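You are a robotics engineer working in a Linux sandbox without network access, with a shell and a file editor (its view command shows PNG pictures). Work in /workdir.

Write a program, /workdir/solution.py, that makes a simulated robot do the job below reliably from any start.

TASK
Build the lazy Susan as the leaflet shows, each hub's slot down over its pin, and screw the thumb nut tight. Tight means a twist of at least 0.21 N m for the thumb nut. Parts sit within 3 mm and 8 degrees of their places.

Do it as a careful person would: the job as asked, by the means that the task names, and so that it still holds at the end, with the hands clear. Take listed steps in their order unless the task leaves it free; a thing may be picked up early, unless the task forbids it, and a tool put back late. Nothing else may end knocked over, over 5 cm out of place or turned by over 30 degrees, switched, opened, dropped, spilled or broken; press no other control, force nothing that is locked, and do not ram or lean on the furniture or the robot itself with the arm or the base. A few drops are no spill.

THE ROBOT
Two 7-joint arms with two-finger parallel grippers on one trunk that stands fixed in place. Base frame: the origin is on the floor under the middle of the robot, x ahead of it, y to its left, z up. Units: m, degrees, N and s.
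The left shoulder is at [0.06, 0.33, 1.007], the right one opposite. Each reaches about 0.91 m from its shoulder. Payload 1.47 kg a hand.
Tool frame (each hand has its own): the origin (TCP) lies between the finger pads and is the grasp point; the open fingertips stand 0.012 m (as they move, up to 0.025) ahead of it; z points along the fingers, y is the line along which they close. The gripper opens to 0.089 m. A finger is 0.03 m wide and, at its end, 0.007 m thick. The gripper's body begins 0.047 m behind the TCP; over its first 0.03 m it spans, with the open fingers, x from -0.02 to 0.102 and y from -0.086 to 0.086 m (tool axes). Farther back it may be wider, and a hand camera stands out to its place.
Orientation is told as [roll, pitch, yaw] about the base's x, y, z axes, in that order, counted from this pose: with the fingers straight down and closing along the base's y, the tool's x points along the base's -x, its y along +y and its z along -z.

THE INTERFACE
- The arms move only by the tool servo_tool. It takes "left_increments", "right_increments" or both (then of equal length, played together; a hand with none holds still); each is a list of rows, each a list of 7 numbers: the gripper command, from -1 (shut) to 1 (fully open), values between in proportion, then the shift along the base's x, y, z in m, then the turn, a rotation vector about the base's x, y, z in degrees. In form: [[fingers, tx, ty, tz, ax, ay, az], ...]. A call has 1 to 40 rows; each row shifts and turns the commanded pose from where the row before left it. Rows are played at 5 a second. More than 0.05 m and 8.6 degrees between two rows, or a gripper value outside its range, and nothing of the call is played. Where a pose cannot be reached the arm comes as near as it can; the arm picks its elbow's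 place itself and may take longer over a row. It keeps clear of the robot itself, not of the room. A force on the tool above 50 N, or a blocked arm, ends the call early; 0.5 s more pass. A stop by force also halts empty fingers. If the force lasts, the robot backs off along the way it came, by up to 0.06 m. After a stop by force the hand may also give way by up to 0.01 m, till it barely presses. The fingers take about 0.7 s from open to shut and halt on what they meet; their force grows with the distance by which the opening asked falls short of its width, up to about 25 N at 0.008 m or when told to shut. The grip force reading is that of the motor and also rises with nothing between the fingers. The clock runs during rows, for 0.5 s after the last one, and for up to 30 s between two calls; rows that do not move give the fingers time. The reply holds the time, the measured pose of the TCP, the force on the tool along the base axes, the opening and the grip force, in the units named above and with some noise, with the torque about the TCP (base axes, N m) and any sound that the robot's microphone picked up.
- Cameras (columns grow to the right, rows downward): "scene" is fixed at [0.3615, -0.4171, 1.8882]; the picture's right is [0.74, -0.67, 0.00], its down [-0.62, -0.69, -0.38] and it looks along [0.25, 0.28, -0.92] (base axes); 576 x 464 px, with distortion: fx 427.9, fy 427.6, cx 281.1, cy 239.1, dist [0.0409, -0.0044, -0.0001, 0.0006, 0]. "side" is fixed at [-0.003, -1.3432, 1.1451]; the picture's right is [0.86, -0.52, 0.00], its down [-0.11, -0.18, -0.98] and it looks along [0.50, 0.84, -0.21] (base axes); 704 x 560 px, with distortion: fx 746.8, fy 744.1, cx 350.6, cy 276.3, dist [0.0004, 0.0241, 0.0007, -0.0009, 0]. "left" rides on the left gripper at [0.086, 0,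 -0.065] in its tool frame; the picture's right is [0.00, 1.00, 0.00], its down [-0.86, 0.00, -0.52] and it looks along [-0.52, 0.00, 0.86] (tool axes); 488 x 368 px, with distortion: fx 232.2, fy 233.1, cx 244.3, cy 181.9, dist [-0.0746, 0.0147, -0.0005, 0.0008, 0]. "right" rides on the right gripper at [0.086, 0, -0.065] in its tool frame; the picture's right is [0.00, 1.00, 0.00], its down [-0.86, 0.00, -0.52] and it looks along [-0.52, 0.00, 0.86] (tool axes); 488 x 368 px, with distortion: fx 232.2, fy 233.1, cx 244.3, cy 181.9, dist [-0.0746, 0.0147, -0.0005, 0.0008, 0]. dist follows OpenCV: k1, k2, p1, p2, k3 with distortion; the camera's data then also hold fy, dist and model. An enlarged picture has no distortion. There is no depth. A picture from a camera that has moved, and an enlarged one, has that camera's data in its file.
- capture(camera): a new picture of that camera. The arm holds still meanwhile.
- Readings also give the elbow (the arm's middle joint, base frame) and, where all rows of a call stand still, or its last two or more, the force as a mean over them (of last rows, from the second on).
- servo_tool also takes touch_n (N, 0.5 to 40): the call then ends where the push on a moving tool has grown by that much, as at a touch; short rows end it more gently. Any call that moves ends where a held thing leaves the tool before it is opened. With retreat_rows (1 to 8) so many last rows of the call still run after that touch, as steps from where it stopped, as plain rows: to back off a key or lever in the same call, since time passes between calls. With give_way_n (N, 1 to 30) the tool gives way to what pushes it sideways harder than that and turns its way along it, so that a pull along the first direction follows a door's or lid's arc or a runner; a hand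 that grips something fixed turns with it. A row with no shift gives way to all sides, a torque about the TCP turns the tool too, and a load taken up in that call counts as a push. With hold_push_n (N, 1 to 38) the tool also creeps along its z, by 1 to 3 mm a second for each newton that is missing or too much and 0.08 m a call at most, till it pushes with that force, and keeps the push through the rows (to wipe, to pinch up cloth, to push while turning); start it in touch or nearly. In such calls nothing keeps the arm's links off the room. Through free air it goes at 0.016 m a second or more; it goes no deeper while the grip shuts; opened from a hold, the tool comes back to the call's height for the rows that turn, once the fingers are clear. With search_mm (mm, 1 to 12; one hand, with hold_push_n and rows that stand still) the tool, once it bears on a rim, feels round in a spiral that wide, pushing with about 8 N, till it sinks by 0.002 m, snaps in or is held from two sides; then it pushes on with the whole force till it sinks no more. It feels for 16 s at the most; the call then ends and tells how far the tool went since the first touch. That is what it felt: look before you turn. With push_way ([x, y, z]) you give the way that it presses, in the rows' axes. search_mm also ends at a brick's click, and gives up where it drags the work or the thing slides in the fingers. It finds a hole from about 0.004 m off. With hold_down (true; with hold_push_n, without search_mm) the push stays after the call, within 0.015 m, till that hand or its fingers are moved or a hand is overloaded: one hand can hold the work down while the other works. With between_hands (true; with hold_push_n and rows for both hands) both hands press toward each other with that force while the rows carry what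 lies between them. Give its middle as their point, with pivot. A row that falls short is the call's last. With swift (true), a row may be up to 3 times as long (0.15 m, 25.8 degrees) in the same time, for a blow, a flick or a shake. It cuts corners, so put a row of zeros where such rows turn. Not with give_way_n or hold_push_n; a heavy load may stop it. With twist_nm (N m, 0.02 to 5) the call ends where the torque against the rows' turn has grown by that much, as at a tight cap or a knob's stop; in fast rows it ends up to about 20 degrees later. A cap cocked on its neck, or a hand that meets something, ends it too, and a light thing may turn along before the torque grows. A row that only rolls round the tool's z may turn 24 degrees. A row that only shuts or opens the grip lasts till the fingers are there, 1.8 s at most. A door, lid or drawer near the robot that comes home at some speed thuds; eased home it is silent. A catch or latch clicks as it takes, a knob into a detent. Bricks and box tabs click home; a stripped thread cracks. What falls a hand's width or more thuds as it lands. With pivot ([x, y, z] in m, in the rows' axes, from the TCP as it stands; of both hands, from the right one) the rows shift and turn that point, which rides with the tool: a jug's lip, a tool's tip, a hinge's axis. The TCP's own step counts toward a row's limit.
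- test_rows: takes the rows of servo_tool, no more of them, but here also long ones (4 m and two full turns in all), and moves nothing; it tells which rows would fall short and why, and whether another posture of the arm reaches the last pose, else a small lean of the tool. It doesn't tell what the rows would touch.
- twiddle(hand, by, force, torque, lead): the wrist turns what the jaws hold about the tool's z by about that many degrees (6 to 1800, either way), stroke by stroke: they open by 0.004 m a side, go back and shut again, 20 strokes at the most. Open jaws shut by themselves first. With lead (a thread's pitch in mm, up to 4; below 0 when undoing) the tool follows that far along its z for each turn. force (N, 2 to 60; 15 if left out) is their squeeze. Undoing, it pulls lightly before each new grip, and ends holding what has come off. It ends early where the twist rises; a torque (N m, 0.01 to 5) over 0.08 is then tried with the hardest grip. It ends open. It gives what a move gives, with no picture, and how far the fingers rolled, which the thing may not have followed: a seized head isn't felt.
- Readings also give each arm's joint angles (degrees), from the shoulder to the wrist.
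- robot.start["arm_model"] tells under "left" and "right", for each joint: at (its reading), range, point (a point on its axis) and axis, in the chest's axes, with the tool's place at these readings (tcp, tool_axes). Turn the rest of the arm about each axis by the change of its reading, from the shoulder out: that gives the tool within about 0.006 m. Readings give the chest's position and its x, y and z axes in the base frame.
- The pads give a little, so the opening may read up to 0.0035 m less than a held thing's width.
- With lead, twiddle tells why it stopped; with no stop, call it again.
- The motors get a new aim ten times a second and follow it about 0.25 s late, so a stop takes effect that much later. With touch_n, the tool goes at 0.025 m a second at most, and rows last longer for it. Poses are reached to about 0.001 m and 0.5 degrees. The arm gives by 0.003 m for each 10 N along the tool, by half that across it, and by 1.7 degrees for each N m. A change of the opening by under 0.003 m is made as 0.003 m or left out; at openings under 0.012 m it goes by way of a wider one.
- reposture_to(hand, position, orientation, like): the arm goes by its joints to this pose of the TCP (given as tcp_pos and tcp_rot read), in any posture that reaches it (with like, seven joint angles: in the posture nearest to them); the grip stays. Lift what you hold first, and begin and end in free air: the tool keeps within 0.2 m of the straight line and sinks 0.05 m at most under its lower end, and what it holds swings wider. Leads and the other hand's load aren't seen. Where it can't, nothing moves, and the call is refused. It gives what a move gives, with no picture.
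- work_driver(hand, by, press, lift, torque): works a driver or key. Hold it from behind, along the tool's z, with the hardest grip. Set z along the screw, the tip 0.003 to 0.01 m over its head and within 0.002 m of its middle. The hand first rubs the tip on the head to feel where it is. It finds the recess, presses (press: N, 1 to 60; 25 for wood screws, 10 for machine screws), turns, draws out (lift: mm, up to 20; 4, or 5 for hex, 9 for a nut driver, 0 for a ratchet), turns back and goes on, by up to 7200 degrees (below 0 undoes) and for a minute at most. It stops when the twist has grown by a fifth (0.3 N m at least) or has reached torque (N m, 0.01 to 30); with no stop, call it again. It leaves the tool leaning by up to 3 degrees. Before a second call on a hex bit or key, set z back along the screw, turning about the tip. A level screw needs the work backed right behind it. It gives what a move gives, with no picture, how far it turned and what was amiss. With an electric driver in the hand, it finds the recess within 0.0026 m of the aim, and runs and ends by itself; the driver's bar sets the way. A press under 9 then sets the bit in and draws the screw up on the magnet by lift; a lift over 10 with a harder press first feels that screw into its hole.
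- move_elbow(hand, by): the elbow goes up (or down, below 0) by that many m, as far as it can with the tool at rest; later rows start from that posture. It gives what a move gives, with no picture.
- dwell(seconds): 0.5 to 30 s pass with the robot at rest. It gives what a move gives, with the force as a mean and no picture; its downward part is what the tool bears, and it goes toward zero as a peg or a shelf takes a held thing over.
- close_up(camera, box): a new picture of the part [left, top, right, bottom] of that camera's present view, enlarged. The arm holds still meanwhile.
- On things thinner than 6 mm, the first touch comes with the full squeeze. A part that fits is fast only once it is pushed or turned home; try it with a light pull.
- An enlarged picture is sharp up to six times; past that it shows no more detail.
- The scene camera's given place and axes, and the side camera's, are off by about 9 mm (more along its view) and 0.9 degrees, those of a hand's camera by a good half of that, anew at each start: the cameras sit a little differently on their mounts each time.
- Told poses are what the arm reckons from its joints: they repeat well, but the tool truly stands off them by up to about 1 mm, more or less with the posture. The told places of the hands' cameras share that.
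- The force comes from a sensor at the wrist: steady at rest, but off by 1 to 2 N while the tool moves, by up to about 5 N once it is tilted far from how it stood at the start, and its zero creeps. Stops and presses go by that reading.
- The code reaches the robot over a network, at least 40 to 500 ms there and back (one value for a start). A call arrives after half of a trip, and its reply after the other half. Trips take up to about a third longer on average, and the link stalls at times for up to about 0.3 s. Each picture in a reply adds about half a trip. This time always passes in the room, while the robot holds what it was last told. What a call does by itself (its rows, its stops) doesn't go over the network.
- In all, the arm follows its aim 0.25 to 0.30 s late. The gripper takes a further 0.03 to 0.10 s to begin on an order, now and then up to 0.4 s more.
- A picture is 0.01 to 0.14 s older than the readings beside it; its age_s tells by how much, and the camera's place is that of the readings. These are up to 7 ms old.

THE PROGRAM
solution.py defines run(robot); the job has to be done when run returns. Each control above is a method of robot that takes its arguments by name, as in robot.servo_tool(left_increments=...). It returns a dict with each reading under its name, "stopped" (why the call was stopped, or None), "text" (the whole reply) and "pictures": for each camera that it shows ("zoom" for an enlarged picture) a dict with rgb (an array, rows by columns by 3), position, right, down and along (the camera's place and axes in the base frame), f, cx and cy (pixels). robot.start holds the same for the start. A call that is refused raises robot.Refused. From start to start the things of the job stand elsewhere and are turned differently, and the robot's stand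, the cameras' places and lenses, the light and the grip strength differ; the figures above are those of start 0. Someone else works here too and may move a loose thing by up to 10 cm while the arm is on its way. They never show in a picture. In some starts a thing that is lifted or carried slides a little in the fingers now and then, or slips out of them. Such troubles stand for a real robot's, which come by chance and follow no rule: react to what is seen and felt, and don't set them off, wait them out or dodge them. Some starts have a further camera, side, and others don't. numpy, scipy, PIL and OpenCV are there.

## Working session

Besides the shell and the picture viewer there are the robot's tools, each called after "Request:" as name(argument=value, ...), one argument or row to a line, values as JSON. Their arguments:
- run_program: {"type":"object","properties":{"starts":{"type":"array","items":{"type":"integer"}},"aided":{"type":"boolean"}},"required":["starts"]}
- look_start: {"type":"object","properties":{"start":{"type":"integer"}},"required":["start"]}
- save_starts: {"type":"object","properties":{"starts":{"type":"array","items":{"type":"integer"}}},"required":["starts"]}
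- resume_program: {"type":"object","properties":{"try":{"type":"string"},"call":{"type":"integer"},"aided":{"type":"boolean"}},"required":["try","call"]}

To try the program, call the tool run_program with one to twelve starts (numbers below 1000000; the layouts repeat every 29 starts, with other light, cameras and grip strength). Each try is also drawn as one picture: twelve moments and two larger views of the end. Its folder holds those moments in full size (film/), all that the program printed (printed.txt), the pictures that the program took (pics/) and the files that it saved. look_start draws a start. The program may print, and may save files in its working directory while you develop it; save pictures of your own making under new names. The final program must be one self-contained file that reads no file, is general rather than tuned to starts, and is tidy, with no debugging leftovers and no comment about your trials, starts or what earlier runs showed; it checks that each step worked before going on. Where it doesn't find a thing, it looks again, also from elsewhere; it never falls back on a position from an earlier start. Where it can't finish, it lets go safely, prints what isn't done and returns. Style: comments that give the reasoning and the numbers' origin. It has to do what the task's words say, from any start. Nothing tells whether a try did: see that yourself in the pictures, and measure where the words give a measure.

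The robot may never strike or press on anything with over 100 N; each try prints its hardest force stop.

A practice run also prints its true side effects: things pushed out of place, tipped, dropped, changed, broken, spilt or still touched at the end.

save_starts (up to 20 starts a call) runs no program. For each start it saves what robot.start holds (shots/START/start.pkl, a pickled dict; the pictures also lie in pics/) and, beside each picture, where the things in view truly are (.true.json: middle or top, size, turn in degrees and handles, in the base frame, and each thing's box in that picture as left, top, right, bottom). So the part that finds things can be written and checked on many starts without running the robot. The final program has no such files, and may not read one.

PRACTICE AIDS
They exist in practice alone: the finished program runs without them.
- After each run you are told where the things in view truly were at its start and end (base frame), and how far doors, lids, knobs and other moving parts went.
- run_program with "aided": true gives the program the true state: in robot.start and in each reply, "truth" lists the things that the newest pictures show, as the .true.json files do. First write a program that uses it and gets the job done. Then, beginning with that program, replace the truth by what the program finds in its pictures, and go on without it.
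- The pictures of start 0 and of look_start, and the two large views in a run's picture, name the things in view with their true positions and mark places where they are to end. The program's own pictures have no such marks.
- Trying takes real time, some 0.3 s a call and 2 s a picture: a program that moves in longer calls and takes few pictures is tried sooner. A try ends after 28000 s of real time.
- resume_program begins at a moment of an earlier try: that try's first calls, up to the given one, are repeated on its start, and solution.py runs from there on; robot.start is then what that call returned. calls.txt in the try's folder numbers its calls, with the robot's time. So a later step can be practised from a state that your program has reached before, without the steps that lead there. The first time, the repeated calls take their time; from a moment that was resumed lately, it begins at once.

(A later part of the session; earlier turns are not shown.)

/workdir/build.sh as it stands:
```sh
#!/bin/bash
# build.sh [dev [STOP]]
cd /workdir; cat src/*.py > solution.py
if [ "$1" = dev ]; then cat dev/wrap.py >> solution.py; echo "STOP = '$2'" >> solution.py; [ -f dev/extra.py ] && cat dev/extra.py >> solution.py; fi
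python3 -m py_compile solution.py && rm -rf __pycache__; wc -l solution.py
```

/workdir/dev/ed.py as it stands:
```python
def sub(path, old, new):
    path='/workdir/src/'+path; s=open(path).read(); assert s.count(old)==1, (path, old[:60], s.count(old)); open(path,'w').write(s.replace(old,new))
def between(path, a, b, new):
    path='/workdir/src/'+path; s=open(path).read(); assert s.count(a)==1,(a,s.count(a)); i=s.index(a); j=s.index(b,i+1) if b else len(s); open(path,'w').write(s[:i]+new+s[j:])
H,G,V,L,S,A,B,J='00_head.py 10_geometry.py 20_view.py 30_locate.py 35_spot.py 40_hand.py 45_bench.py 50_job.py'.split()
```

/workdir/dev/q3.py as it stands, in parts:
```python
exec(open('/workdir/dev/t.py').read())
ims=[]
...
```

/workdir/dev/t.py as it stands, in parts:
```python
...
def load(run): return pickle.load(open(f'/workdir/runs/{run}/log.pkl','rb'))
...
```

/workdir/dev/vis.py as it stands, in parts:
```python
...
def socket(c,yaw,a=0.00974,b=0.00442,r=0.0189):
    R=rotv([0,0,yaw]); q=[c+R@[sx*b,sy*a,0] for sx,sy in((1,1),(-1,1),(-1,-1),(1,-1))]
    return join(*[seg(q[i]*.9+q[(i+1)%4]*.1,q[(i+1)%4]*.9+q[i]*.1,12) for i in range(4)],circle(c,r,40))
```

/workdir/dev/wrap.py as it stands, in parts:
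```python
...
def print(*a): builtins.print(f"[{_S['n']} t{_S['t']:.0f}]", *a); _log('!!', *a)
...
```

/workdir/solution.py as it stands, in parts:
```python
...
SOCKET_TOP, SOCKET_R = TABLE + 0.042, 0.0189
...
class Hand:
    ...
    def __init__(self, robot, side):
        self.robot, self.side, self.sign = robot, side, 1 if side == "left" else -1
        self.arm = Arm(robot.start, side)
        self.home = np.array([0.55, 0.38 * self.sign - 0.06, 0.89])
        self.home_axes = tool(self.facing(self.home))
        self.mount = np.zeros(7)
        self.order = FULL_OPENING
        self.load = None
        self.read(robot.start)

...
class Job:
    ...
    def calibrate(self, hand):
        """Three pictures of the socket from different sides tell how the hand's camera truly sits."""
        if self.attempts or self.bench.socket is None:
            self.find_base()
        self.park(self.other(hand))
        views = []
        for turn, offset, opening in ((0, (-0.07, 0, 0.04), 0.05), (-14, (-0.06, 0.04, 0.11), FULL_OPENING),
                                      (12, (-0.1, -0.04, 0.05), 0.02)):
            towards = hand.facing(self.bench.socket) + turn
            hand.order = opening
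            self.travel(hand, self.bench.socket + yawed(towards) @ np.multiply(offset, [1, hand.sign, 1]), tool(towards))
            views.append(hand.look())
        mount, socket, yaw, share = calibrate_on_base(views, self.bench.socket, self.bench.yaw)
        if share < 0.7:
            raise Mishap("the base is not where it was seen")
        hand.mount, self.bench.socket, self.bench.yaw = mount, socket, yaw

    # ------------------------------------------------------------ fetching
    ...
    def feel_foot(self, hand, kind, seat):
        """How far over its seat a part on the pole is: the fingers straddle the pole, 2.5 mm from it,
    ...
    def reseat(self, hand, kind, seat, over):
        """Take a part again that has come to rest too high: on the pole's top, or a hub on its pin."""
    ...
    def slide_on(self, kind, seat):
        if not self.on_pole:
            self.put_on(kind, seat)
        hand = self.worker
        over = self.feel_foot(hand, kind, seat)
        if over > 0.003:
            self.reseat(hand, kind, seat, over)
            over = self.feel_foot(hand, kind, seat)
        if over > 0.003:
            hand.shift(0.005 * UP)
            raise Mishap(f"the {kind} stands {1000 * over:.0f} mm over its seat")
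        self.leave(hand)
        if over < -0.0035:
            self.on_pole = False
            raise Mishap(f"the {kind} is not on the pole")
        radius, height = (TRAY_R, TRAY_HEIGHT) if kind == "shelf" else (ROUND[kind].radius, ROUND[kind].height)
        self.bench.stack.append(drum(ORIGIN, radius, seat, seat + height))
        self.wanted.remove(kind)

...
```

```bash
cd /workdir/dev; cat > /tmp/e.py <<'E'
import sys; sys.path.insert(0,'/workdir/dev')
from ed import *
sub(A,"""        self.mount = np.zeros(7)
""","""        self.mount = np.zeros(7)
        self.height_error = 0.0     # how much too high this arm reckons things
""")
sub(J,"""        hand.mount, self.bench.socket, self.bench.yaw = mount, socket, yaw
""","""        hand.mount, hand.height_error = mount, socket[2] - SOCKET_TOP
        self.bench.socket, self.bench.yaw = socket, yaw
""")
sub(J,"""        hand = self.worker
        over = self.feel_foot(hand, kind, seat)
        if over > 0.003:
            self.reseat(hand, kind, seat, over)
            over = self.feel_foot(hand, kind, seat)
        if over > 0.003:
""","""        # Felt to 2 mm. A hub that rides on its pin stands 6 mm too high at least, and no part is thinner than 8 mm.
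        hand, slack = self.worker, 0.0035
        reckoned = seat + hand.height_error
        over = self.feel_foot(hand, kind, reckoned)
        if over > slack:
            self.reseat(hand, kind, reckoned, over)
            over = self.feel_foot(hand, kind, reckoned)
        if over > slack:
""")
sub(J,"        if over < -0.0035:\n","        if over < -slack:\n")
E
python3 /tmp/e.py; cd ..; ./build.sh; grep -n "height_error" solution.py; awk 'length>130' solution.py | wc -l; python3 -m pyflakes solution.py 2>/dev/null; tail -5 solution.py
```

```text
2063 solution.py
883:        self.height_error = 0.0     # how much too high this arm reckons things
1389:        hand.mount, hand.height_error = mount, socket[2] - SOCKET_TOP
1887:        reckoned = seat + hand.height_error
4
        print(f"Stopped: {trouble}. Not done: {', '.join(name for name, _ in steps)}.")
    try:
        job.withdraw()
    except (Mishap, robot.Refused) as trouble:
        print(f"The hands are not parked: {trouble}")
```

Request:
run_program(
  starts=[142,143,144,145,146,147,148,149,150,151,152,153],
)

```text
start 142: the program ran to its end; ended at 1203 s after 579 calls; force stops 0; side effects: none; picture: runs/066_start142/film.png
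truly, at the start (base frame, m): carousel base middle [0.741, -0.1, 0.761], turned -90.0 degrees; carousel pole middle [0.555, -0.08, 0.759], turned 2.0 degrees; shelf pin middle [0.621, 0.046, 0.757], turned -100.0 degrees; shelf hub middle [0.562, 0.11, 0.751], turned -88.0 degrees; bearing ring middle [0.607, 0.215, 0.744], turned -85.0 degrees; carousel shelf middle [0.799, 0.233, 0.755], turned -95.0 degrees; shelf collar middle [0.55, 0.217, 0.747], turned -86.0 degrees; shelf pin middle [0.595, -0.256, 0.757], turned -103.0 degrees; shelf hub middle [0.644, -0.371, 0.751], turned -114.0 degrees; bearing ring middle [0.555, -0.324, 0.744], turned -98.0 degrees; carousel shelf middle [0.831, -0.43, 0.755], turned -85.0 degrees; shelf collar middle [0.578, -0.477, 0.747], turned -127.0 degrees; pivot plate middle [0.61, 0.362, 0.746], turned -103.0 degrees; thumb nut middle [0.599, -0.556, 0.747], turned -116.0 degrees; pole rest middle [0.556, -0.079, 0.749], turned -88.0 degrees; pin rest middle [0.595, -0.256, 0.748], turned -103.0 degrees
truly, at the end (base frame, m): carousel base middle [0.741, -0.1, 0.761], turned -90.0 degrees; carousel pole middle [0.741, -0.1, 0.892], turned 88.0 degrees; shelf pin middle [0.741, -0.1, 0.801], turned -94.0 degrees; shelf hub middle [0.741, -0.1, 0.807], turned -94.0 degrees; bearing ring middle [0.741, -0.1, 0.937], turned -110.0 degrees; carousel shelf middle [0.741, -0.1, 0.841], turned -124.0 degrees; shelf collar middle [0.741, -0.1, 0.863], turned -111.0 degrees; shelf pin middle [0.742, -0.1, 0.916], turned -95.0 degrees; shelf hub middle [0.741, -0.1, 0.922], turned -95.0 degrees; bearing ring middle [0.741, -0.1, 0.822], turned -85.0 degrees; carousel shelf middle [0.741, -0.1, 0.956], turned -63.0 degrees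; shelf collar middle [0.741, -0.1, 0.978], turned -93.0 degrees; pivot plate middle [0.741, -0.099, 1.013], turned -143.0 degrees; thumb nut middle [0.741, -0.1, 1.026], turned -80.0 degrees; pin rest middle [0.595, -0.257, 0.748], turned -103.0 degrees; pin rest middle [0.621, 0.047, 0.748], turned -100.0 degrees
The thumb nut took 0.31 N m.
The lazy Susan is built.

start 143: the program ran to its end; ended at 1620 s after 804 calls; force stops 0; side effects: carousel nut on the floor; picture: runs/066_start143/film.png
truly, at the start (base frame, m): carousel base middle [0.776, -0.109, 0.761], turned -83.0 degrees; carousel pole middle [0.576, -0.129, 0.759], turned -4.0 degrees; shelf pin middle [0.709, 0.059, 0.757], turned -83.0 degrees; shelf hub middle [0.578, 0.117, 0.751], turned -92.0 degrees; bearing ring middle [0.589, 0.197, 0.744], turned -86.0 degrees; carousel shelf middle [0.771, 0.244, 0.755], turned -84.0 degrees; shelf collar middle [0.595, 0.256, 0.747], turned -89.0 degrees; shelf pin middle [0.636, -0.262, 0.757], turned -87.0 degrees; shelf hub middle [0.581, -0.333, 0.751], turned -90.0 degrees; bearing ring middle [0.57, -0.401, 0.744], turned -115.0 degrees; carousel shelf middle [0.765, -0.441, 0.755], turned -84.0 degrees; shelf collar middle [0.573, -0.461, 0.747], turned -92.0 degrees; pivot plate middle [0.56, 0.362, 0.746], turned -97.0 degrees; thumb nut middle [0.545, -0.523, 0.747], turned -98.0 degrees; pole rest middle [0.577, -0.129, 0.749], turned -94.0 degrees; pin rest middle [0.636, -0.262, 0.748], turned -87.0 degrees
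truly, at the end (base frame, m): carousel base middle [0.776, -0.109, 0.761], turned -83.0 degrees; carousel pole middle [0.777, -0.109, 0.892], turned 97.0 degrees; shelf pin middle [0.778, -0.109, 0.801], turned -84.0 degrees; shelf hub middle [0.777, -0.109, 0.922], turned -85.0 degrees; bearing ring middle [0.777, -0.109, 0.937], turned -104.0 degrees; carousel shelf middle [0.777, -0.109, 0.956], turned -107.0 degrees; shelf collar middle [0.777, -0.109, 0.863], turned -110.0 degrees; shelf hub middle [0.777, -0.109, 0.807], turned -85.0 degrees; bearing ring middle [0.777, -0.109, 0.822], turned -89.0 degrees; carousel shelf middle [0.777, -0.109, 0.841], turned -57.0 degrees; shelf collar middle [0.777, -0.109, 0.978], turned -60.0 degrees; pivot plate middle [0.776, -0.109, 1.013], turned -133.0 degrees; thumb nut middle [0.387, 0.158, 0.016], turned 74.0 degrees; pin rest middle [0.636, -0.262, 0.748], turned -87.0 degrees; pin rest middle [0.709, 0.06, 0.748], turned -83.0 degrees; pole rest middle [0.576, -0.129, 0.749], turned -94.0 degrees
screw the thumb nut tight: the nut slipped out of the fingers
screw the thumb nut tight: no nut is to be seen
screw the thumb nut tight: no nut is to be seen
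screw the thumb nut tight: no nut is to be seen
screw the thumb nut tight: no nut is to be seen
screw the thumb nut tight: no nut is to be seen
screw the thumb nut tight: no nut is to be seen
screw the thumb nut tight: no nut is to be seen
screw the thumb nut tight: no nut is to be seen
screw the thumb nut tight: no nut is to be seen
Stopped: ten attempts failed. Not done: screw the thumb nut tight.

start 144: the program ran to its end; ended at 1209 s after 594 calls; force stops 0; side effects: none; picture: runs/066_start144/film.png
truly, at the start (base frame, m): carousel base middle [0.787, -0.09, 0.761], turned -82.0 degrees; carousel pole middle [0.567, -0.098, 0.759], turned 8.0 degrees; shelf pin middle [0.59, 0.077, 0.757], turned -100.0 degrees; shelf hub middle [0.561, 0.134, 0.751], turned -85.0 degrees; bearing ring middle [0.579, 0.208, 0.744], turned -90.0 degrees; carousel shelf middle [0.76, 0.245, 0.755], turned -92.0 degrees; shelf collar middle [0.576, 0.31, 0.747], turned -100.0 degrees; shelf pin middle [0.646, -0.278, 0.757], turned -93.0 degrees; shelf hub middle [0.576, -0.288, 0.751], turned -103.0 degrees; bearing ring middle [0.634, -0.482, 0.744], turned -117.0 degrees; carousel shelf middle [0.855, -0.417, 0.755], turned -112.0 degrees; shelf collar middle [0.564, -0.353, 0.747], turned -109.0 degrees; pivot plate middle [0.578, 0.373, 0.746], turned -87.0 degrees; thumb nut middle [0.64, -0.601, 0.747], turned -110.0 degrees; pole rest middle [0.568, -0.097, 0.749], turned -82.0 degrees; pin rest middle [0.646, -0.278, 0.748], turned -93.0 degrees
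truly, at the end (base frame, m): carousel base middle [0.787, -0.09, 0.761], turned -82.0 degrees; carousel pole middle [0.787, -0.09, 0.892], turned 96.0 degrees; shelf pin middle [0.788, -0.089, 0.916], turned -85.0 degrees; shelf hub middle [0.787, -0.09, 0.922], turned -85.0 degrees; bearing ring middle [0.787, -0.089, 0.822], turned -109.0 degrees; carousel shelf middle [0.788, -0.09, 0.841], turned -117.0 degrees; shelf collar middle [0.787, -0.089, 0.978], turned -175.0 degrees; shelf pin middle [0.789, -0.09, 0.801], turned -85.0 degrees; shelf hub middle [0.788, -0.089, 0.807], turned -85.0 degrees; bearing ring middle [0.787, -0.09, 0.937], turned -88.0 degrees; carousel shelf middle [0.788, -0.089, 0.956], turned -89.0 degrees; shelf collar middle [0.787, -0.09, 0.863], turned -89.0 degrees; pivot plate middle [0.787, -0.089, 1.013], turned -115.0 degrees; thumb nut middle [0.787, -0.09, 1.026], turned -60.0 degrees; pin rest middle [0.646, -0.278, 0.748], turned -92.0 degrees; pin rest middle [0.59, 0.078, 0.748], turned -100.0 degrees
The thumb nut took 0.34 N m.
The lazy Susan is built.

start 145: the program ran to its end; ended at 1457 s after 616 calls; force stops 0; side effects: none; picture: runs/066_start145/film.png
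truly, at the start (base frame, m): carousel base middle [0.764, -0.101, 0.761], turned -102.0 degrees; carousel pole middle [0.545, -0.105, 0.759], turned -2.0 degrees; shelf pin middle [0.67, 0.067, 0.757], turned -88.0 degrees; shelf hub middle [0.568, 0.12, 0.751], turned -99.0 degrees; bearing ring middle [0.584, 0.191, 0.744], turned -106.0 degrees; carousel shelf middle [0.755, 0.225, 0.755], turned -90.0 degrees; shelf collar middle [0.556, 0.267, 0.747], turned -101.0 degrees; shelf pin middle [0.689, -0.271, 0.757], turned -87.0 degrees; shelf hub middle [0.592, -0.319, 0.751], turned -93.0 degrees; bearing ring middle [0.561, -0.403, 0.744], turned -95.0 degrees; carousel shelf middle [0.794, -0.467, 0.755], turned -99.0 degrees; shelf collar middle [0.572, -0.465, 0.747], turned -90.0 degrees; pivot plate middle [0.561, 0.352, 0.746], turned -84.0 degrees; thumb nut middle [0.597, -0.591, 0.747], turned -68.0 degrees; pole rest middle [0.546, -0.105, 0.749], turned -92.0 degrees; pin rest middle [0.67, 0.067, 0.748], turned -88.0 degrees
truly, at the end (base frame, m): carousel base middle [0.764, -0.101, 0.761], turned -102.0 degrees; carousel pole middle [0.764, -0.101, 0.892], turned 76.0 degrees; shelf pin middle [0.764, -0.101, 0.916], turned -106.0 degrees; shelf hub middle [0.764, -0.101, 0.922], turned -106.0 degrees; bearing ring middle [0.763, -0.101, 0.822], turned -125.0 degrees; carousel shelf middle [0.763, -0.101, 0.841], turned -110.0 degrees; shelf collar middle [0.764, -0.101, 0.978], turned -135.0 degrees; shelf pin middle [0.764, -0.101, 0.801], turned -105.0 degrees; shelf hub middle [0.764, -0.101, 0.807], turned -106.0 degrees; bearing ring middle [0.764, -0.101, 0.937], turned -70.0 degrees; carousel shelf middle [0.764, -0.101, 0.956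], turned -72.0 degrees; shelf collar middle [0.764, -0.101, 0.863], turned -80.0 degrees; pivot plate middle [0.764, -0.101, 1.013], turned -115.0 degrees; thumb nut middle [0.764, -0.101, 1.026], turned -22.0 degrees; pin rest middle [0.689, -0.271, 0.748], turned -87.0 degrees; pin rest middle [0.67, 0.066, 0.748], turned -88.0 degrees
fit the lower pin: the pin slipped out of the fingers
fit the lower hub: the hub is not where it was seen
fit the lower hub: the hub is not where it was seen
fit the lower shelf: the shelf slipped out of the fingers
fit the upper collar: the collar slipped out of the fingers
The thumb nut took 0.31 N m.
The lazy Susan is built.

start 146: the program ran to its end; ended at 1522 s after 635 calls; force stops 0; side effects: none; picture: runs/066_start146/film.png
truly, at the start (base frame, m): carousel base middle [0.754, -0.105, 0.761], turned -95.0 degrees; carousel pole middle [0.573, -0.097, 0.759], turned -3.0 degrees; shelf pin middle [0.669, 0.049, 0.757], turned -77.0 degrees; shelf hub middle [0.577, 0.127, 0.751], turned -82.0 degrees; bearing ring middle [0.568, 0.207, 0.744], turned -85.0 degrees; carousel shelf middle [0.77, 0.244, 0.755], turned -86.0 degrees; shelf collar middle [0.578, 0.269, 0.747], turned -74.0 degrees; shelf pin middle [0.691, -0.261, 0.757], turned -79.0 degrees; shelf hub middle [0.661, -0.332, 0.751], turned -87.0 degrees; bearing ring middle [0.661, -0.484, 0.744], turned -80.0 degrees; carousel shelf middle [0.852, -0.438, 0.755], turned -95.0 degrees; shelf collar middle [0.673, -0.414, 0.747], turned -79.0 degrees; pivot plate middle [0.561, 0.376, 0.746], turned -87.0 degrees; thumb nut middle [0.644, -0.583, 0.747], turned -122.0 degrees; pin rest middle [0.669, 0.049, 0.748], turned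 -77.0 degrees; pole rest middle [0.574, -0.096, 0.749], turned -93.0 degrees
truly, at the end (base frame, m): carousel base middle [0.798, -0.108, 0.761], turned -97.0 degrees; carousel pole middle [0.798, -0.109, 0.892], turned 81.0 degrees; shelf pin middle [0.797, -0.108, 0.916], turned -99.0 degrees; shelf hub middle [0.798, -0.109, 0.922], turned -99.0 degrees; bearing ring middle [0.797, -0.109, 0.937], turned 123.0 degrees; carousel shelf middle [0.797, -0.109, 0.956], turned -113.0 degrees; shelf collar middle [0.798, -0.109, 0.978], turned -100.0 degrees; shelf pin middle [0.799, -0.109, 0.801], turned -100.0 degrees; shelf hub middle [0.798, -0.109, 0.807], turned -100.0 degrees; bearing ring middle [0.798, -0.109, 0.822], turned -52.0 degrees; carousel shelf middle [0.798, -0.108, 0.841], turned -73.0 degrees; shelf collar middle [0.798, -0.108, 0.863], turned -61.0 degrees; pivot plate middle [0.798, -0.108, 1.013], turned -129.0 degrees; thumb nut middle [0.798, -0.109, 1.026], turned -79.0 degrees; pin rest middle [0.691, -0.261, 0.748], turned -79.0 degrees; pin rest middle [0.669, 0.049, 0.748], turned -77.0 degrees
fit the lower ring: the ring slipped out of the fingers
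fit the lower ring: the ring lay awkwardly
The thumb nut took 0.32 N m.
The lazy Susan is built.

start 147: the program ran to its end; ended at 1284 s after 636 calls; force stops 0; side effects: none; picture: runs/066_start147/film.png
truly, at the start (base frame, m): carousel base middle [0.8, -0.095, 0.761], turned -82.0 degrees; carousel pole middle [0.592, -0.101, 0.759], turned -1.0 degrees; shelf pin middle [0.738, 0.08, 0.757], turned -90.0 degrees; shelf hub middle [0.57, 0.121, 0.751], turned -65.0 degrees; bearing ring middle [0.554, 0.214, 0.744], turned -98.0 degrees; carousel shelf middle [0.776, 0.254, 0.755], turned -98.0 degrees; shelf collar middle [0.554, 0.287, 0.747], turned -107.0 degrees; shelf pin middle [0.725, -0.256, 0.757], turned -81.0 degrees; shelf hub middle [0.568, -0.315, 0.751], turned -85.0 degrees; bearing ring middle [0.569, -0.382, 0.744], turned -90.0 degrees; carousel shelf middle [0.809, -0.459, 0.755], turned -81.0 degrees; shelf collar middle [0.625, -0.406, 0.747], turned -93.0 degrees; pivot plate middle [0.568, 0.375, 0.746], turned -105.0 degrees; thumb nut middle [0.577, -0.53, 0.747], turned -100.0 degrees; pole rest middle [0.593, -0.101, 0.749], turned -91.0 degrees; pin rest middle [0.725, -0.256, 0.748], turned -81.0 degrees
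truly, at the end (base frame, m): carousel base middle [0.8, -0.095, 0.761], turned -82.0 degrees; carousel pole middle [0.8, -0.094, 0.892], turned 96.0 degrees; shelf pin middle [0.799, -0.094, 0.916], turned -84.0 degrees; shelf hub middle [0.8, -0.095, 0.922], turned -85.0 degrees; bearing ring middle [0.8, -0.095, 0.937], turned -111.0 degrees; carousel shelf middle [0.8, -0.095, 0.841], turned -124.0 degrees; shelf collar middle [0.8, -0.095, 0.978], turned -144.0 degrees; shelf pin middle [0.8, -0.094, 0.801], turned -84.0 degrees; shelf hub middle [0.799, -0.095, 0.807], turned -84.0 degrees; bearing ring middle [0.799, -0.095, 0.822], turned -69.0 degrees; carousel shelf middle [0.8, -0.095, 0.956], turned -55.0 degrees; shelf collar middle [0.8, -0.095, 0.863], turned -71.0 degrees; pivot plate middle [0.8, -0.094, 1.013], turned -144.0 degrees; thumb nut middle [0.8, -0.094, 1.026], turned -58.0 degrees; pin rest middle [0.725, -0.256, 0.748], turned -81.0 degrees; pin rest middle [0.738, 0.081, 0.748], turned -90.0 degrees
fit the lower pin: the pin slipped out of the fingers
The thumb nut took 0.34 N m.
The lazy Susan is built.

start 148: the program ran to its end; ended at 1197 s after 603 calls; force stops 0; side effects: none; picture: runs/066_start148/film.png
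truly, at the start (base frame, m): carousel base middle [0.786, -0.094, 0.761], turned -83.0 degrees; carousel pole middle [0.571, -0.081, 0.759], turned -6.0 degrees; shelf pin middle [0.728, 0.069, 0.757], turned -102.0 degrees; shelf hub middle [0.583, 0.13, 0.751], turned -100.0 degrees; bearing ring middle [0.555, 0.211, 0.744], turned -92.0 degrees; carousel shelf middle [0.768, 0.268, 0.755], turned -94.0 degrees; shelf collar middle [0.564, 0.268, 0.747], turned -95.0 degrees; shelf pin middle [0.647, -0.309, 0.757], turned -93.0 degrees; shelf hub middle [0.657, -0.38, 0.751], turned -72.0 degrees; bearing ring middle [0.578, -0.347, 0.744], turned -114.0 degrees; carousel shelf middle [0.874, -0.433, 0.755], turned -92.0 degrees; shelf collar middle [0.575, -0.455, 0.747], turned -77.0 degrees; pivot plate middle [0.581, 0.341, 0.746], turned -101.0 degrees; thumb nut middle [0.629, -0.507, 0.747], turned -110.0 degrees; pole rest middle [0.572, -0.08, 0.749], turned -96.0 degrees; pin rest middle [0.647, -0.308, 0.748], turned -93.0 degrees
truly, at the end (base frame, m): carousel base middle [0.786, -0.094, 0.761], turned -83.0 degrees; carousel pole middle [0.786, -0.094, 0.892], turned 94.0 degrees; shelf pin middle [0.787, -0.094, 0.801], turned -87.0 degrees; shelf hub middle [0.787, -0.094, 0.807], turned -87.0 degrees; bearing ring middle [0.786, -0.095, 0.937], turned -116.0 degrees; carousel shelf middle [0.786, -0.095, 0.956], turned -122.0 degrees; shelf collar middle [0.786, -0.095, 0.978], turned -116.0 degrees; shelf pin middle [0.786, -0.094, 0.916], turned -85.0 degrees; shelf hub middle [0.786, -0.094, 0.922], turned -85.0 degrees; bearing ring middle [0.786, -0.094, 0.822], turned -98.0 degrees; carousel shelf middle [0.786, -0.094, 0.841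], turned -70.0 degrees; shelf collar middle [0.786, -0.093, 0.863], turned -48.0 degrees; pivot plate middle [0.786, -0.093, 1.013], turned -145.0 degrees; thumb nut middle [0.786, -0.094, 1.026], turned -70.0 degrees; pin rest middle [0.647, -0.308, 0.748], turned -93.0 degrees; pin rest middle [0.728, 0.069, 0.748], turned -102.0 degrees
The thumb nut took 0.35 N m.
The lazy Susan is built.

start 149: the program ran to its end; ended at 1199 s after 549 calls; force stops 0; side effects: none; picture: runs/066_start149/film.png
truly, at the start (base frame, m): carousel base middle [0.74, -0.125, 0.761], turned -90.0 degrees; carousel pole middle [0.559, -0.077, 0.759], turned -2.0 degrees; shelf pin middle [0.756, 0.053, 0.757], turned -92.0 degrees; shelf hub middle [0.582, 0.131, 0.751], turned -95.0 degrees; bearing ring middle [0.593, 0.196, 0.744], turned -88.0 degrees; carousel shelf middle [0.764, 0.243, 0.755], turned -91.0 degrees; shelf collar middle [0.559, 0.315, 0.747], turned -77.0 degrees; shelf pin middle [0.673, -0.306, 0.757], turned -102.0 degrees; shelf hub middle [0.565, -0.324, 0.751], turned -115.0 degrees; bearing ring middle [0.605, -0.412, 0.744], turned -68.0 degrees; carousel shelf middle [0.876, -0.402, 0.755], turned -99.0 degrees; shelf collar middle [0.678, -0.498, 0.747], turned -114.0 degrees; pivot plate middle [0.567, 0.388, 0.746], turned -106.0 degrees; thumb nut middle [0.677, -0.578, 0.747], turned -103.0 degrees; pole rest middle [0.56, -0.077, 0.749], turned -92.0 degrees; pin rest middle [0.673, -0.306, 0.748], turned -102.0 degrees
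truly, at the end (base frame, m): carousel base middle [0.74, -0.125, 0.761], turned -90.0 degrees; carousel pole middle [0.74, -0.125, 0.892], turned 87.0 degrees; shelf pin middle [0.741, -0.125, 0.801], turned -94.0 degrees; shelf hub middle [0.74, -0.125, 0.922], turned -96.0 degrees; bearing ring middle [0.74, -0.124, 0.937], turned -111.0 degrees; carousel shelf middle [0.74, -0.125, 0.956], turned -122.0 degrees; shelf collar middle [0.74, -0.125, 0.978], turned -115.0 degrees; shelf pin middle [0.74, -0.125, 0.916], turned -96.0 degrees; shelf hub middle [0.741, -0.125, 0.807], turned -94.0 degrees; bearing ring middle [0.74, -0.125, 0.822], turned -47.0 degrees; carousel shelf middle [0.741, -0.124, 0.841], turned -82.0 degrees; shelf collar middle [0.74, -0.124, 0.863], turned -88.0 degrees; pivot plate middle [0.74, -0.124, 1.013], turned -152.0 degrees; thumb nut middle [0.74, -0.125, 1.026], turned -73.0 degrees; pin rest middle [0.672, -0.306, 0.748], turned -102.0 degrees; pin rest middle [0.756, 0.054, 0.748], turned -95.0 degrees
The thumb nut took 0.42 N m.
The lazy Susan is built.

start 150: the program ran to its end; ended at 1337 s after 569 calls; force stops 0; side effects: none; picture: runs/066_start150/film.png
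truly, at the start (base frame, m): carousel base middle [0.734, -0.117, 0.761], turned -92.0 degrees; carousel pole middle [0.563, -0.062, 0.759], turned -9.0 degrees; shelf pin middle [0.703, 0.038, 0.757], turned -112.0 degrees; shelf hub middle [0.551, 0.134, 0.751], turned -96.0 degrees; bearing ring middle [0.552, 0.214, 0.744], turned -89.0 degrees; carousel shelf middle [0.755, 0.225, 0.755], turned -90.0 degrees; shelf collar middle [0.591, 0.305, 0.747], turned -101.0 degrees; shelf pin middle [0.75, -0.291, 0.757], turned -93.0 degrees; shelf hub middle [0.647, -0.387, 0.751], turned -102.0 degrees; bearing ring middle [0.659, -0.285, 0.744], turned -53.0 degrees; carousel shelf middle [0.846, -0.465, 0.755], turned -91.0 degrees; shelf collar middle [0.621, -0.468, 0.747], turned -75.0 degrees; pivot plate middle [0.557, 0.383, 0.746], turned -91.0 degrees; thumb nut middle [0.641, -0.543, 0.747], turned -90.0 degrees; pole rest middle [0.564, -0.061, 0.749], turned -99.0 degrees; pin rest middle [0.75, -0.291, 0.748], turned -93.0 degrees
truly, at the end (base frame, m): carousel base middle [0.735, -0.117, 0.761], turned -92.0 degrees; carousel pole middle [0.735, -0.117, 0.892], turned 86.0 degrees; shelf pin middle [0.735, -0.117, 0.801], turned -96.0 degrees; shelf hub middle [0.735, -0.117, 0.922], turned -97.0 degrees; bearing ring middle [0.734, -0.117, 0.937], turned -113.0 degrees; carousel shelf middle [0.735, -0.117, 0.841], turned -119.0 degrees; shelf collar middle [0.735, -0.117, 0.978], turned -142.0 degrees; shelf pin middle [0.734, -0.117, 0.916], turned -96.0 degrees; shelf hub middle [0.735, -0.117, 0.807], turned -96.0 degrees; bearing ring middle [0.734, -0.118, 0.822], turned -44.0 degrees; carousel shelf middle [0.735, -0.117, 0.956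], turned -67.0 degrees; pivot plate middle [0.735, -0.117, 1.013], turned -124.0 degrees; thumb nut middle [0.735, -0.117, 1.026], turned -58.0 degrees; pin rest middle [0.747, -0.291, 0.748], turned -94.0 degrees; pin rest middle [0.703, 0.039, 0.748], turned -112.0 degrees; pole rest middle [0.563, -0.061, 0.749], turned -99.0 degrees
fit the lower pin: the pin slipped out of the fingers
fit the lower collar: the collar is not where it was seen
fit the lower collar: the collar is not where it was seen
fit the upper collar: the collar slipped out of the fingers
The thumb nut took 0.37 N m.
The lazy Susan is built.

start 151: the program ran to its end; ended at 1160 s after 557 calls; force stops 0; side effects: none; picture: runs/066_start151/film.png
truly, at the start (base frame, m): carousel base middle [0.735, -0.097, 0.761], turned -99.0 degrees; carousel pole middle [0.554, -0.12, 0.759], turned 2.0 degrees; shelf pin middle [0.643, 0.061, 0.757], turned -85.0 degrees; shelf hub middle [0.548, 0.135, 0.751], turned -91.0 degrees; bearing ring middle [0.589, 0.208, 0.744], turned -86.0 degrees; carousel shelf middle [0.755, 0.225, 0.755], turned -90.0 degrees; shelf collar middle [0.584, 0.263, 0.747], turned -92.0 degrees; shelf pin middle [0.73, -0.274, 0.757], turned -60.0 degrees; shelf hub middle [0.595, -0.326, 0.751], turned -97.0 degrees; bearing ring middle [0.637, -0.448, 0.744], turned -89.0 degrees; carousel shelf middle [0.811, -0.444, 0.755], turned -90.0 degrees; shelf collar middle [0.574, -0.458, 0.747], turned -76.0 degrees; pivot plate middle [0.573, 0.393, 0.746], turned -93.0 degrees; thumb nut middle [0.55, -0.529, 0.747], turned -82.0 degrees; pole rest middle [0.554, -0.119, 0.749], turned -88.0 degrees; pin rest middle [0.643, 0.061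, 0.748], turned -85.0 degrees
truly, at the end (base frame, m): carousel base middle [0.736, -0.097, 0.761], turned -99.0 degrees; carousel pole middle [0.736, -0.097, 0.892], turned 78.0 degrees; shelf pin middle [0.735, -0.097, 0.916], turned -104.0 degrees; shelf hub middle [0.736, -0.097, 0.922], turned -105.0 degrees; bearing ring middle [0.735, -0.097, 0.822], turned -123.0 degrees; carousel shelf middle [0.736, -0.097, 0.841], turned -117.0 degrees; shelf collar middle [0.736, -0.097, 0.863], turned -120.0 degrees; shelf pin middle [0.736, -0.097, 0.801], turned -103.0 degrees; shelf hub middle [0.736, -0.097, 0.807], turned -103.0 degrees; bearing ring middle [0.735, -0.097, 0.937], turned -62.0 degrees; carousel shelf middle [0.736, -0.096, 0.956], turned -66.0 degrees; shelf collar middle [0.735, -0.096, 0.978], turned -46.0 degrees; pivot plate middle [0.735, -0.096, 1.013], turned -132.0 degrees; thumb nut middle [0.736, -0.097, 1.026], turned -42.0 degrees; pin rest middle [0.73, -0.274, 0.748], turned -60.0 degrees; pin rest middle [0.643, 0.061, 0.748], turned -85.0 degrees
The thumb nut took 0.31 N m.
The lazy Susan is built.

start 152: the program ran to its end; ended at 1267 s after 548 calls; force stops 0; side effects: none; picture: runs/066_start152/film.png
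truly, at the start (base frame, m): carousel base middle [0.737, -0.105, 0.761], turned -92.0 degrees; carousel pole middle [0.558, -0.099, 0.759], turned 5.0 degrees; shelf pin middle [0.703, 0.054, 0.757], turned -76.0 degrees; shelf hub middle [0.569, 0.124, 0.751], turned -102.0 degrees; bearing ring middle [0.56, 0.191, 0.744], turned -76.0 degrees; carousel shelf middle [0.755, 0.225, 0.755], turned -90.0 degrees; shelf collar middle [0.582, 0.266, 0.747], turned -96.0 degrees; shelf pin middle [0.674, -0.263, 0.757], turned -82.0 degrees; shelf hub middle [0.57, -0.314, 0.751], turned -103.0 degrees; bearing ring middle [0.596, -0.383, 0.744], turned -70.0 degrees; carousel shelf middle [0.784, -0.453, 0.755], turned -81.0 degrees; shelf collar middle [0.542, -0.489, 0.747], turned -88.0 degrees; pivot plate middle [0.574, 0.392, 0.746], turned -112.0 degrees; thumb nut middle [0.581, -0.59, 0.747], turned -67.0 degrees; pole rest middle [0.559, -0.099, 0.749], turned -85.0 degrees; pin rest middle [0.703, 0.054, 0.748], turned -76.0 degrees
truly, at the end (base frame, m): carousel base middle [0.737, -0.105, 0.761], turned -92.0 degrees; carousel pole middle [0.737, -0.105, 0.892], turned 86.0 degrees; shelf pin middle [0.737, -0.105, 0.801], turned -94.0 degrees; shelf hub middle [0.737, -0.105, 0.922], turned -96.0 degrees; bearing ring middle [0.737, -0.105, 0.937], turned -96.0 degrees; carousel shelf middle [0.737, -0.105, 0.841], turned -117.0 degrees; shelf collar middle [0.737, -0.105, 0.863], turned -125.0 degrees; shelf pin middle [0.736, -0.105, 0.916], turned -95.0 degrees; shelf hub middle [0.737, -0.105, 0.807], turned -93.0 degrees; bearing ring middle [0.736, -0.105, 0.822], turned -49.0 degrees; carousel shelf middle [0.736, -0.105, 0.956], turned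 -56.0 degrees; shelf collar middle [0.736, -0.105, 0.978], turned -56.0 degrees; pivot plate middle [0.736, -0.105, 1.013], turned -155.0 degrees; thumb nut middle [0.737, -0.105, 1.026], turned -24.0 degrees; pin rest middle [0.673, -0.264, 0.748], turned -82.0 degrees; pin rest middle [0.703, 0.054, 0.748], turned -76.0 degrees
The thumb nut took 0.47 N m.
The lazy Susan is built.

start 153: the program ran to its end; ended at 1148 s after 546 calls; force stops 0; side effects: none; picture: runs/066_start153/film.png
truly, at the start (base frame, m): carousel base middle [0.736, -0.095, 0.761], turned -94.0 degrees; carousel pole middle [0.547, -0.082, 0.759], turned 3.0 degrees; shelf pin middle [0.677, 0.075, 0.757], turned -81.0 degrees; shelf hub middle [0.563, 0.116, 0.751], turned -91.0 degrees; bearing ring middle [0.59, 0.182, 0.744], turned -95.0 degrees; carousel shelf middle [0.772, 0.251, 0.755], turned -85.0 degrees; shelf collar middle [0.546, 0.262, 0.747], turned -94.0 degrees; shelf pin middle [0.669, -0.267, 0.757], turned -85.0 degrees; shelf hub middle [0.56, -0.27, 0.751], turned -103.0 degrees; bearing ring middle [0.596, -0.394, 0.744], turned -76.0 degrees; carousel shelf middle [0.803, -0.437, 0.755], turned -95.0 degrees; shelf collar middle [0.552, -0.488, 0.747], turned -66.0 degrees; pivot plate middle [0.575, 0.38, 0.746], turned -82.0 degrees; thumb nut middle [0.563, -0.553, 0.747], turned -94.0 degrees; pole rest middle [0.548, -0.082, 0.749], turned -87.0 degrees; pin rest middle [0.669, -0.266, 0.748], turned -85.0 degrees
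truly, at the end (base frame, m): carousel base middle [0.736, -0.095, 0.761], turned -94.0 degrees; carousel pole middle [0.736, -0.095, 0.892], turned 84.0 degrees; shelf pin middle [0.736, -0.095, 0.801], turned -97.0 degrees; shelf hub middle [0.736, -0.095, 0.922], turned -97.0 degrees; bearing ring middle [0.736, -0.094, 0.822], turned -110.0 degrees; carousel shelf middle [0.736, -0.095, 0.841], turned -114.0 degrees; shelf collar middle [0.736, -0.095, 0.863], turned -122.0 degrees; shelf pin middle [0.736, -0.095, 0.916], turned -97.0 degrees; shelf hub middle [0.736, -0.095, 0.807], turned -97.0 degrees; bearing ring middle [0.735, -0.095, 0.937], turned -53.0 degrees; carousel shelf middle [0.736, -0.095, 0.956], turned -71.0 degrees; shelf collar middle [0.736, -0.095, 0.978], turned -29.0 degrees; pivot plate middle [0.736, -0.094, 1.013], turned -126.0 degrees; thumb nut middle [0.736, -0.095, 1.026], turned -49.0 degrees; pin rest middle [0.669, -0.267, 0.748], turned -85.0 degrees; pin rest middle [0.677, 0.075, 0.748], turned -83.0 degrees
The thumb nut took 0.31 N m.
The lazy Susan is built.
```

```bash
cd /workdir; ls runs/066_start143 runs/066_start143/film; head -3 runs/066_start143/calls.txt; wc -l runs/066_start143/calls.txt; ls runs/066_start143/pics | tail -80 | tr '\n' ' '
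```

```text
runs/066_start143:
calls.txt
film
film.png
pics
printed.txt
solution.py

runs/066_start143/film:
00_0s.png
01_55s.png
02_95s.png
03_161s.png
04_255s.png
05_406s.png
06_560s.png
07_769s.png
08_951s.png
09_1176s.png
10_1376s.png
11_1620s.png
1 3.8 s reposture_to
2 5.7 s servo_tool
3 5.8 s capture
804 runs/066_start143/calls.txt
731_right.json 731_right.png 736_right.json 736_right.png 738_right.json 738_right.png 741_right.json 741_right.png 746_right.json 746_right.png 751_right.json 751_right.png 756_left.json 756_left.png 758_left.json 758_left.png 760_left.json 760_left.png 762_left.json 762_left.png 764_right.json 764_right.png 766_right.json 766_right.png 768_right.json 768_right.png 771_right.json 771_right.png 774_right.json 774_right.png 779_right.json 779_right.png 784_right.json 784_right.png 786_right.json 786_right.png 790_right.json 790_right.png 793_right.json 793_right.png 799_right.json 799_right.png 803_left.json 803_left.png 807_left.json 807_left.png 809_left.json 809_left.png 813_left.json 813_left.png 816_right.json 816_right.png 819_right.json 819_right.png 822_right.json 822_right.png 825_right.json 825_right.png 829_right.json 829_right.png 833_right.json 833_right.png 838_right.json 838_right.png 841_right.json 841_right.png 845_right.json 845_right.png 850_right.json 850_right.png 855_right.json 855_right.png 860_left.json 860_left.png 863_left.json 863_left.png 865_left.json 865_left.png 867_left.json 867_left.png 
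```

View /workdir/runs/066_start143/film.png

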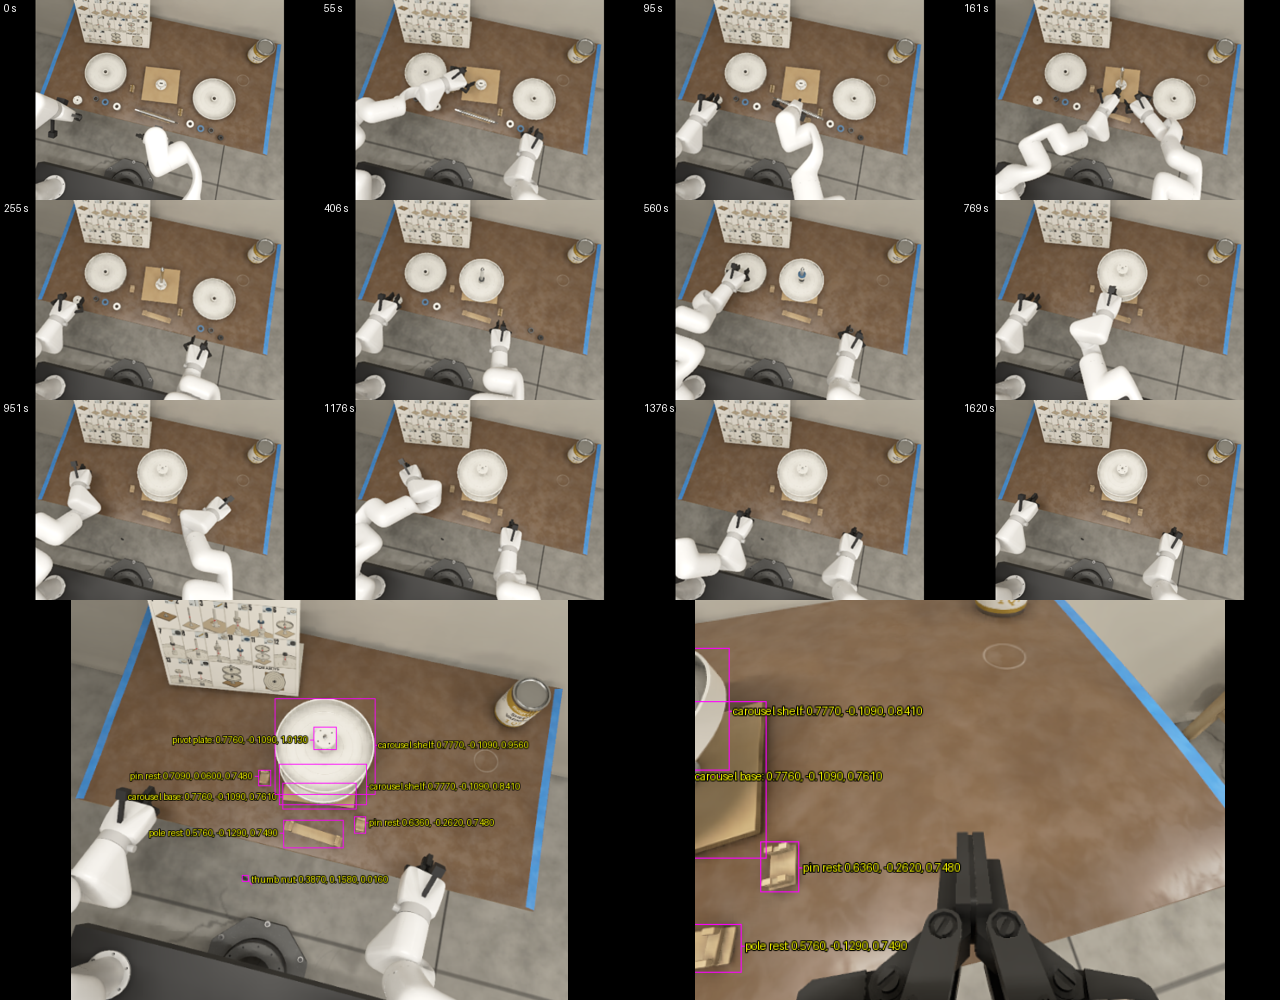

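```bash
cd /workdir; awk '$2>725 && $2<800' runs/066_start143/calls.txt | tr '\n' ';'; echo; python3 - <<'E'
import json,glob,numpy as np
for f in sorted(glob.glob('runs/066_start143/pics/*.json')):
    n=int(f.split('/')[-1][:3])
    if 405<=n<=470:
        d=json.load(open(f)); print(f.split('/')[-1], np.round(d['position'],3), {k:d[k] for k in d if k in('time','age_s')})
E
cat src/45_bench.py | sed -n 60,203p
```

```text
386 725.9 s servo_tool;387 726.0 s capture;388 729.0 s servo_tool;389 731.9 s servo_tool;390 735.5 s servo_tool;391 737.5 s servo_tool;392 737.6 s capture;393 741.4 s servo_tool;394 744.0 s servo_tool;395 748.0 s reposture_to;396 750.2 s servo_tool;397 752.5 s servo_tool;398 752.6 s capture;399 757.3 s servo_tool;400 757.4 s capture;401 761.9 s servo_tool;402 764.1 s servo_tool;403 765.6 s servo_tool;404 765.7 s capture;405 769.2 s servo_tool;406 771.5 s servo_tool;407 773.9 s servo_tool;408 776.4 s servo_tool;409 779.1 s servo_tool;410 780.6 s servo_tool;411 780.7 s capture;412 783.8 s servo_tool;413 783.9 s capture;414 788.7 s servo_tool;415 790.3 s servo_tool;416 793.2 s servo_tool;417 793.3 s capture;418 796.7 s servo_tool;419 796.8 s capture;
413_right.json [ 0.456 -0.488  0.941] {'age_s': 0.044}
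414_zoom.json [ 0.456 -0.488  0.942] {'age_s': 0.022}
417_zoom.json [ 0.522 -0.513  0.908] {'age_s': 0.02}
425_right.json [ 0.535 -0.299  0.996] {'age_s': 0.013}
427_right.json [ 0.506 -0.272  0.997] {'age_s': 0.033}
429_right.json [ 0.702 -0.305  0.996] {'age_s': 0.027}
431_right.json [ 0.524 -0.457  0.997] {'age_s': 0.02}
435_right.json [ 0.644 -0.16   1.137] {'age_s': 0.026}
441_right.json [ 0.644 -0.159  1.201] {'age_s': 0.022}
447_right.json [ 0.502 -0.105  0.996] {'age_s': 0.017}
449_right.json [ 0.719 -0.464  0.997] {'age_s': 0.039}
453_right.json [ 0.703 -0.096  1.106] {'age_s': 0.046}
461_right.json [ 0.644 -0.054  1.137] {'age_s': 0.021}
463_right.json [ 0.642 -0.054  1.202] {'age_s': 0.046}
467_left.json [0.527 0.184 0.997] {'age_s': 0.046}
469_left.json [0.721 0.178 0.997] {'age_s': 0.023}
    points = np.array([tcp + shape @ axes.T for tcp, axes in poses])
    z = points[..., 2]
    return np.min([np.max([beside(b, points), b.low - z, z - b.high], 0).min(1) for b in blocks], 0)


class Bench:
    """The map of the table. Things may be moved unseen, so it only tells where to look first."""

    def __init__(self):
        self.things = []                # loose parts
        self.rests, self.stack = [], []  # blocks: empty rests, and what has been built
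        self.socket, self.yaw = None, 0.0
        self.top = None                 # the middle of the pole's top face

    def base_blocks(self):
        if self.socket is None:
            return []
        board = Block(self.socket, self.yaw, (BASE_HALF, BASE_HALF), 0.003, TABLE, BASE_TOP)
        return [board, drum(self.socket, SOCKET_R, TABLE, SOCKET_TOP), *[b._replace(centre=self.socket) for b in self.stack]]

    def blocks(self):
        return [LEAFLET, *self.base_blocks(), *self.rests, *map(block_of, self.things)]

    def blocks_round(self, thing):
        """What the fingers have to keep clear of in taking a thing. Of a tray that it lies in, only
        the rim and the boss count, and nothing else that it lies on."""
        blocks = []
        for b in [LEAFLET, *self.base_blocks(), *self.rests, *[block_of(t) for t in self.things if t is not thing]]:
            if beside(b, thing.place) > 0.005 or b.low > thing.place[2] + 0.002:
                blocks.append(b)
            elif b.radius == TRAY_R:
                blocks += [b._replace(hollow=TRAY_R - 0.006), b._replace(radius=ROUND["shelf"].radius)]
        return blocks

    def floors(self):
        """The board and the trays, on which a part may come down, as blocks that end at their floors."""
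        return self.base_blocks()[:1] + [b._replace(high=b.low + TRAY_FLOOR) for b in self.blocks() if b.radius == TRAY_R]

    def floor_under(self, place):
        return max([TABLE] + [f.high for f in self.floors() if beside(f, place) < 0 and f.high < place[2] + 0.002])

    @property
    def has_shelf(self):
        return any(block.radius == TRAY_R for block in self.stack)

    def over_pole(self, place):
        return self.top is not None and apart(place, self.top) < 0.02

    def free_place(self, hand, farthest, beyond=0.0):
        """A place on the table before a hand's shoulder, up to x = farthest, with room for a small part
        and the fingers, and as much room again a little way beyond it."""
        places = np.mgrid[0.56:farthest:0.02, -0.16:0.17:0.02, 0:1].reshape(3, -1).T + [0, hand.arm.shoulder[1], TABLE]
        room = np.min([beside(block, places + [x, 0, 0]) for block in self.blocks() for x in (0, beyond)], 0)
        return places[np.argmax(np.minimum(room, 0.06) - 0.05 * np.linalg.norm(places - hand.home, axis=1))]

    def enter(self, found):
        """Add sightings, each in place of the worse and older ones at its place."""
        kept = []
        for thing in sorted(found, key=lambda t: -t.score) + self.things:
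            large = thing.kind in ("shelf", "pole")
            if all(apart(thing.place, t.place) > (0.15 if large and t.kind == thing.kind else 0.03) for t in kept):
                kept.append(thing)
        self.things = kept

    def prune(self, wanted):
        """A sighting is false or stale once there are as many newer and better ones as such parts are loose."""
        self.things = [t for i, t in enumerate(self.things)
                       if sum(s.kind == t.kind and s.score >= t.score for s in self.things[:i]) < wanted.count(t.kind)]

    def see_base(self, view):
        """From afar it is found only to 5 mm, so what is known stays unless it has clearly moved."""
        found = spot(view, "base")
        if found and (self.socket is None or apart(found[0].place, self.socket) > 0.008):
            self.socket, self.yaw = found[0].place, found[0].yaw
            if self.top is not None:
                self.top = at_height(self.socket, self.top[2])
        return bool(found)

    def update(self, view, kinds, sought=None):
        """Enter the things of these kinds that a picture shows on the table, and return them. The base and
        the shelves are masked first, since their edges and bosses resemble the smaller parts; on them,
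        only the sought kind is looked for."""
        raised = [t for floor in self.floors() if sought in SMALL_PARTS for t in spot(view, sought, floor.high)
                  if beside(floor, t.place) < 0.01 and apart(t.place, floor.centre) > 0.03]
        for block in self.base_blocks():
            view.hide(corners_of(block))
        shelves = spot(view, "shelf") if "shelf" in kinds else []
        self.enter(shelves)
        for shelf in self.all("shelf"):
            view.hide(corners_of(block_of(shelf)))
        others = raised + [t for kind in kinds - {"shelf"} for t in spot(view, kind)]
        self.enter(others)
        return [t for t in self.things if any(t is s for s in shelves + others)]

    def all(self, kind):
        return [t for t in self.things if t.kind == kind]

    def forget(self, thing):
        self.things = [t for t in self.things if t is not thing]

    def route(self, hand, goal):
        """Poses that lead a hand to a goal pose 2 cm clear of everything: straight, or by up to two corners."""
        shape, blocks = hand_shape(max(hand.opening, hand.order), hand.load), self.blocks() + [TABLE_TOP]
        ends = [hand.pose, goal]

        def room(poses):
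            # Near the shoulder and high up, the upper arm stands upright and the elbow may swing anywhere.
            out = np.array([tcp for tcp, _ in poses]) - hand.arm.shoulder
            return np.minimum(clearance(shape, poses, blocks), np.hypot(out[:, 0], out[:, 1]) - 0.8 * out[:, 2] - 0.555)

        def slack(a, b):
            poses = line(a, b, step=0.015)
            # Near either end no more room is asked for than there is.
            asked = [min(0.02, *[there - 0.002 + 0.2 * np.linalg.norm(tcp - end[0]) for end, there in zip(ends, at_ends)])
                     for tcp, _ in poses]
            return (room(poses) - asked).min()

        def corners(tcp, axes):
            """Behind and over an end, and round the pole. The hand swings along with the arm, which spares the wrist."""
            highest = max(hand.tcp[2], goal[0][2]) + 0.015
            places = [at_height(tcp - back * heading(azimuth(axes[:, 2])), z) for back in (0, 0.06, 0.12)
                      for z in (tcp[2], tcp[2] + 0.03, tcp[2] + 0.07, highest)]
            if self.socket is not None:
                places += [at_height(self.socket + r * heading(hand.sign * a), z) for r in (0.2, 0.3)
                           for a in (75, 100, 135, 170) for z in (0.88, highest)]
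            return [(place, yawed(hand.facing(place) - hand.facing(tcp)) @ axes) for place in places]

        def length(pair):
            places = np.array([hand.tcp, pair[0][1][0], pair[1][1][0], goal[0]])
            legs = np.linalg.norm(np.diff(places, axis=0), axis=1)
            return legs.sum() + 0.03 * (legs > 0.001).sum()

        at_ends = room(ends)
        firsts = [(slack(hand.pose, corner), corner) for corner in corners(*hand.pose)]
        lasts = [(slack(corner, goal), corner) for corner in corners(*goal)]
        best, way = -0.008, None
        for (first, a), (last, b) in sorted(product(firsts, lasts), key=length):
            if min(first, last) > best and (worst := min(first, last, slack(a, b))) > best:
                best, way = worst, [a, b, goal]
                if best >= 0:
                    break
        if way is None:
            raise Mishap(f"no free way for the {hand.side} hand")
        return way
```

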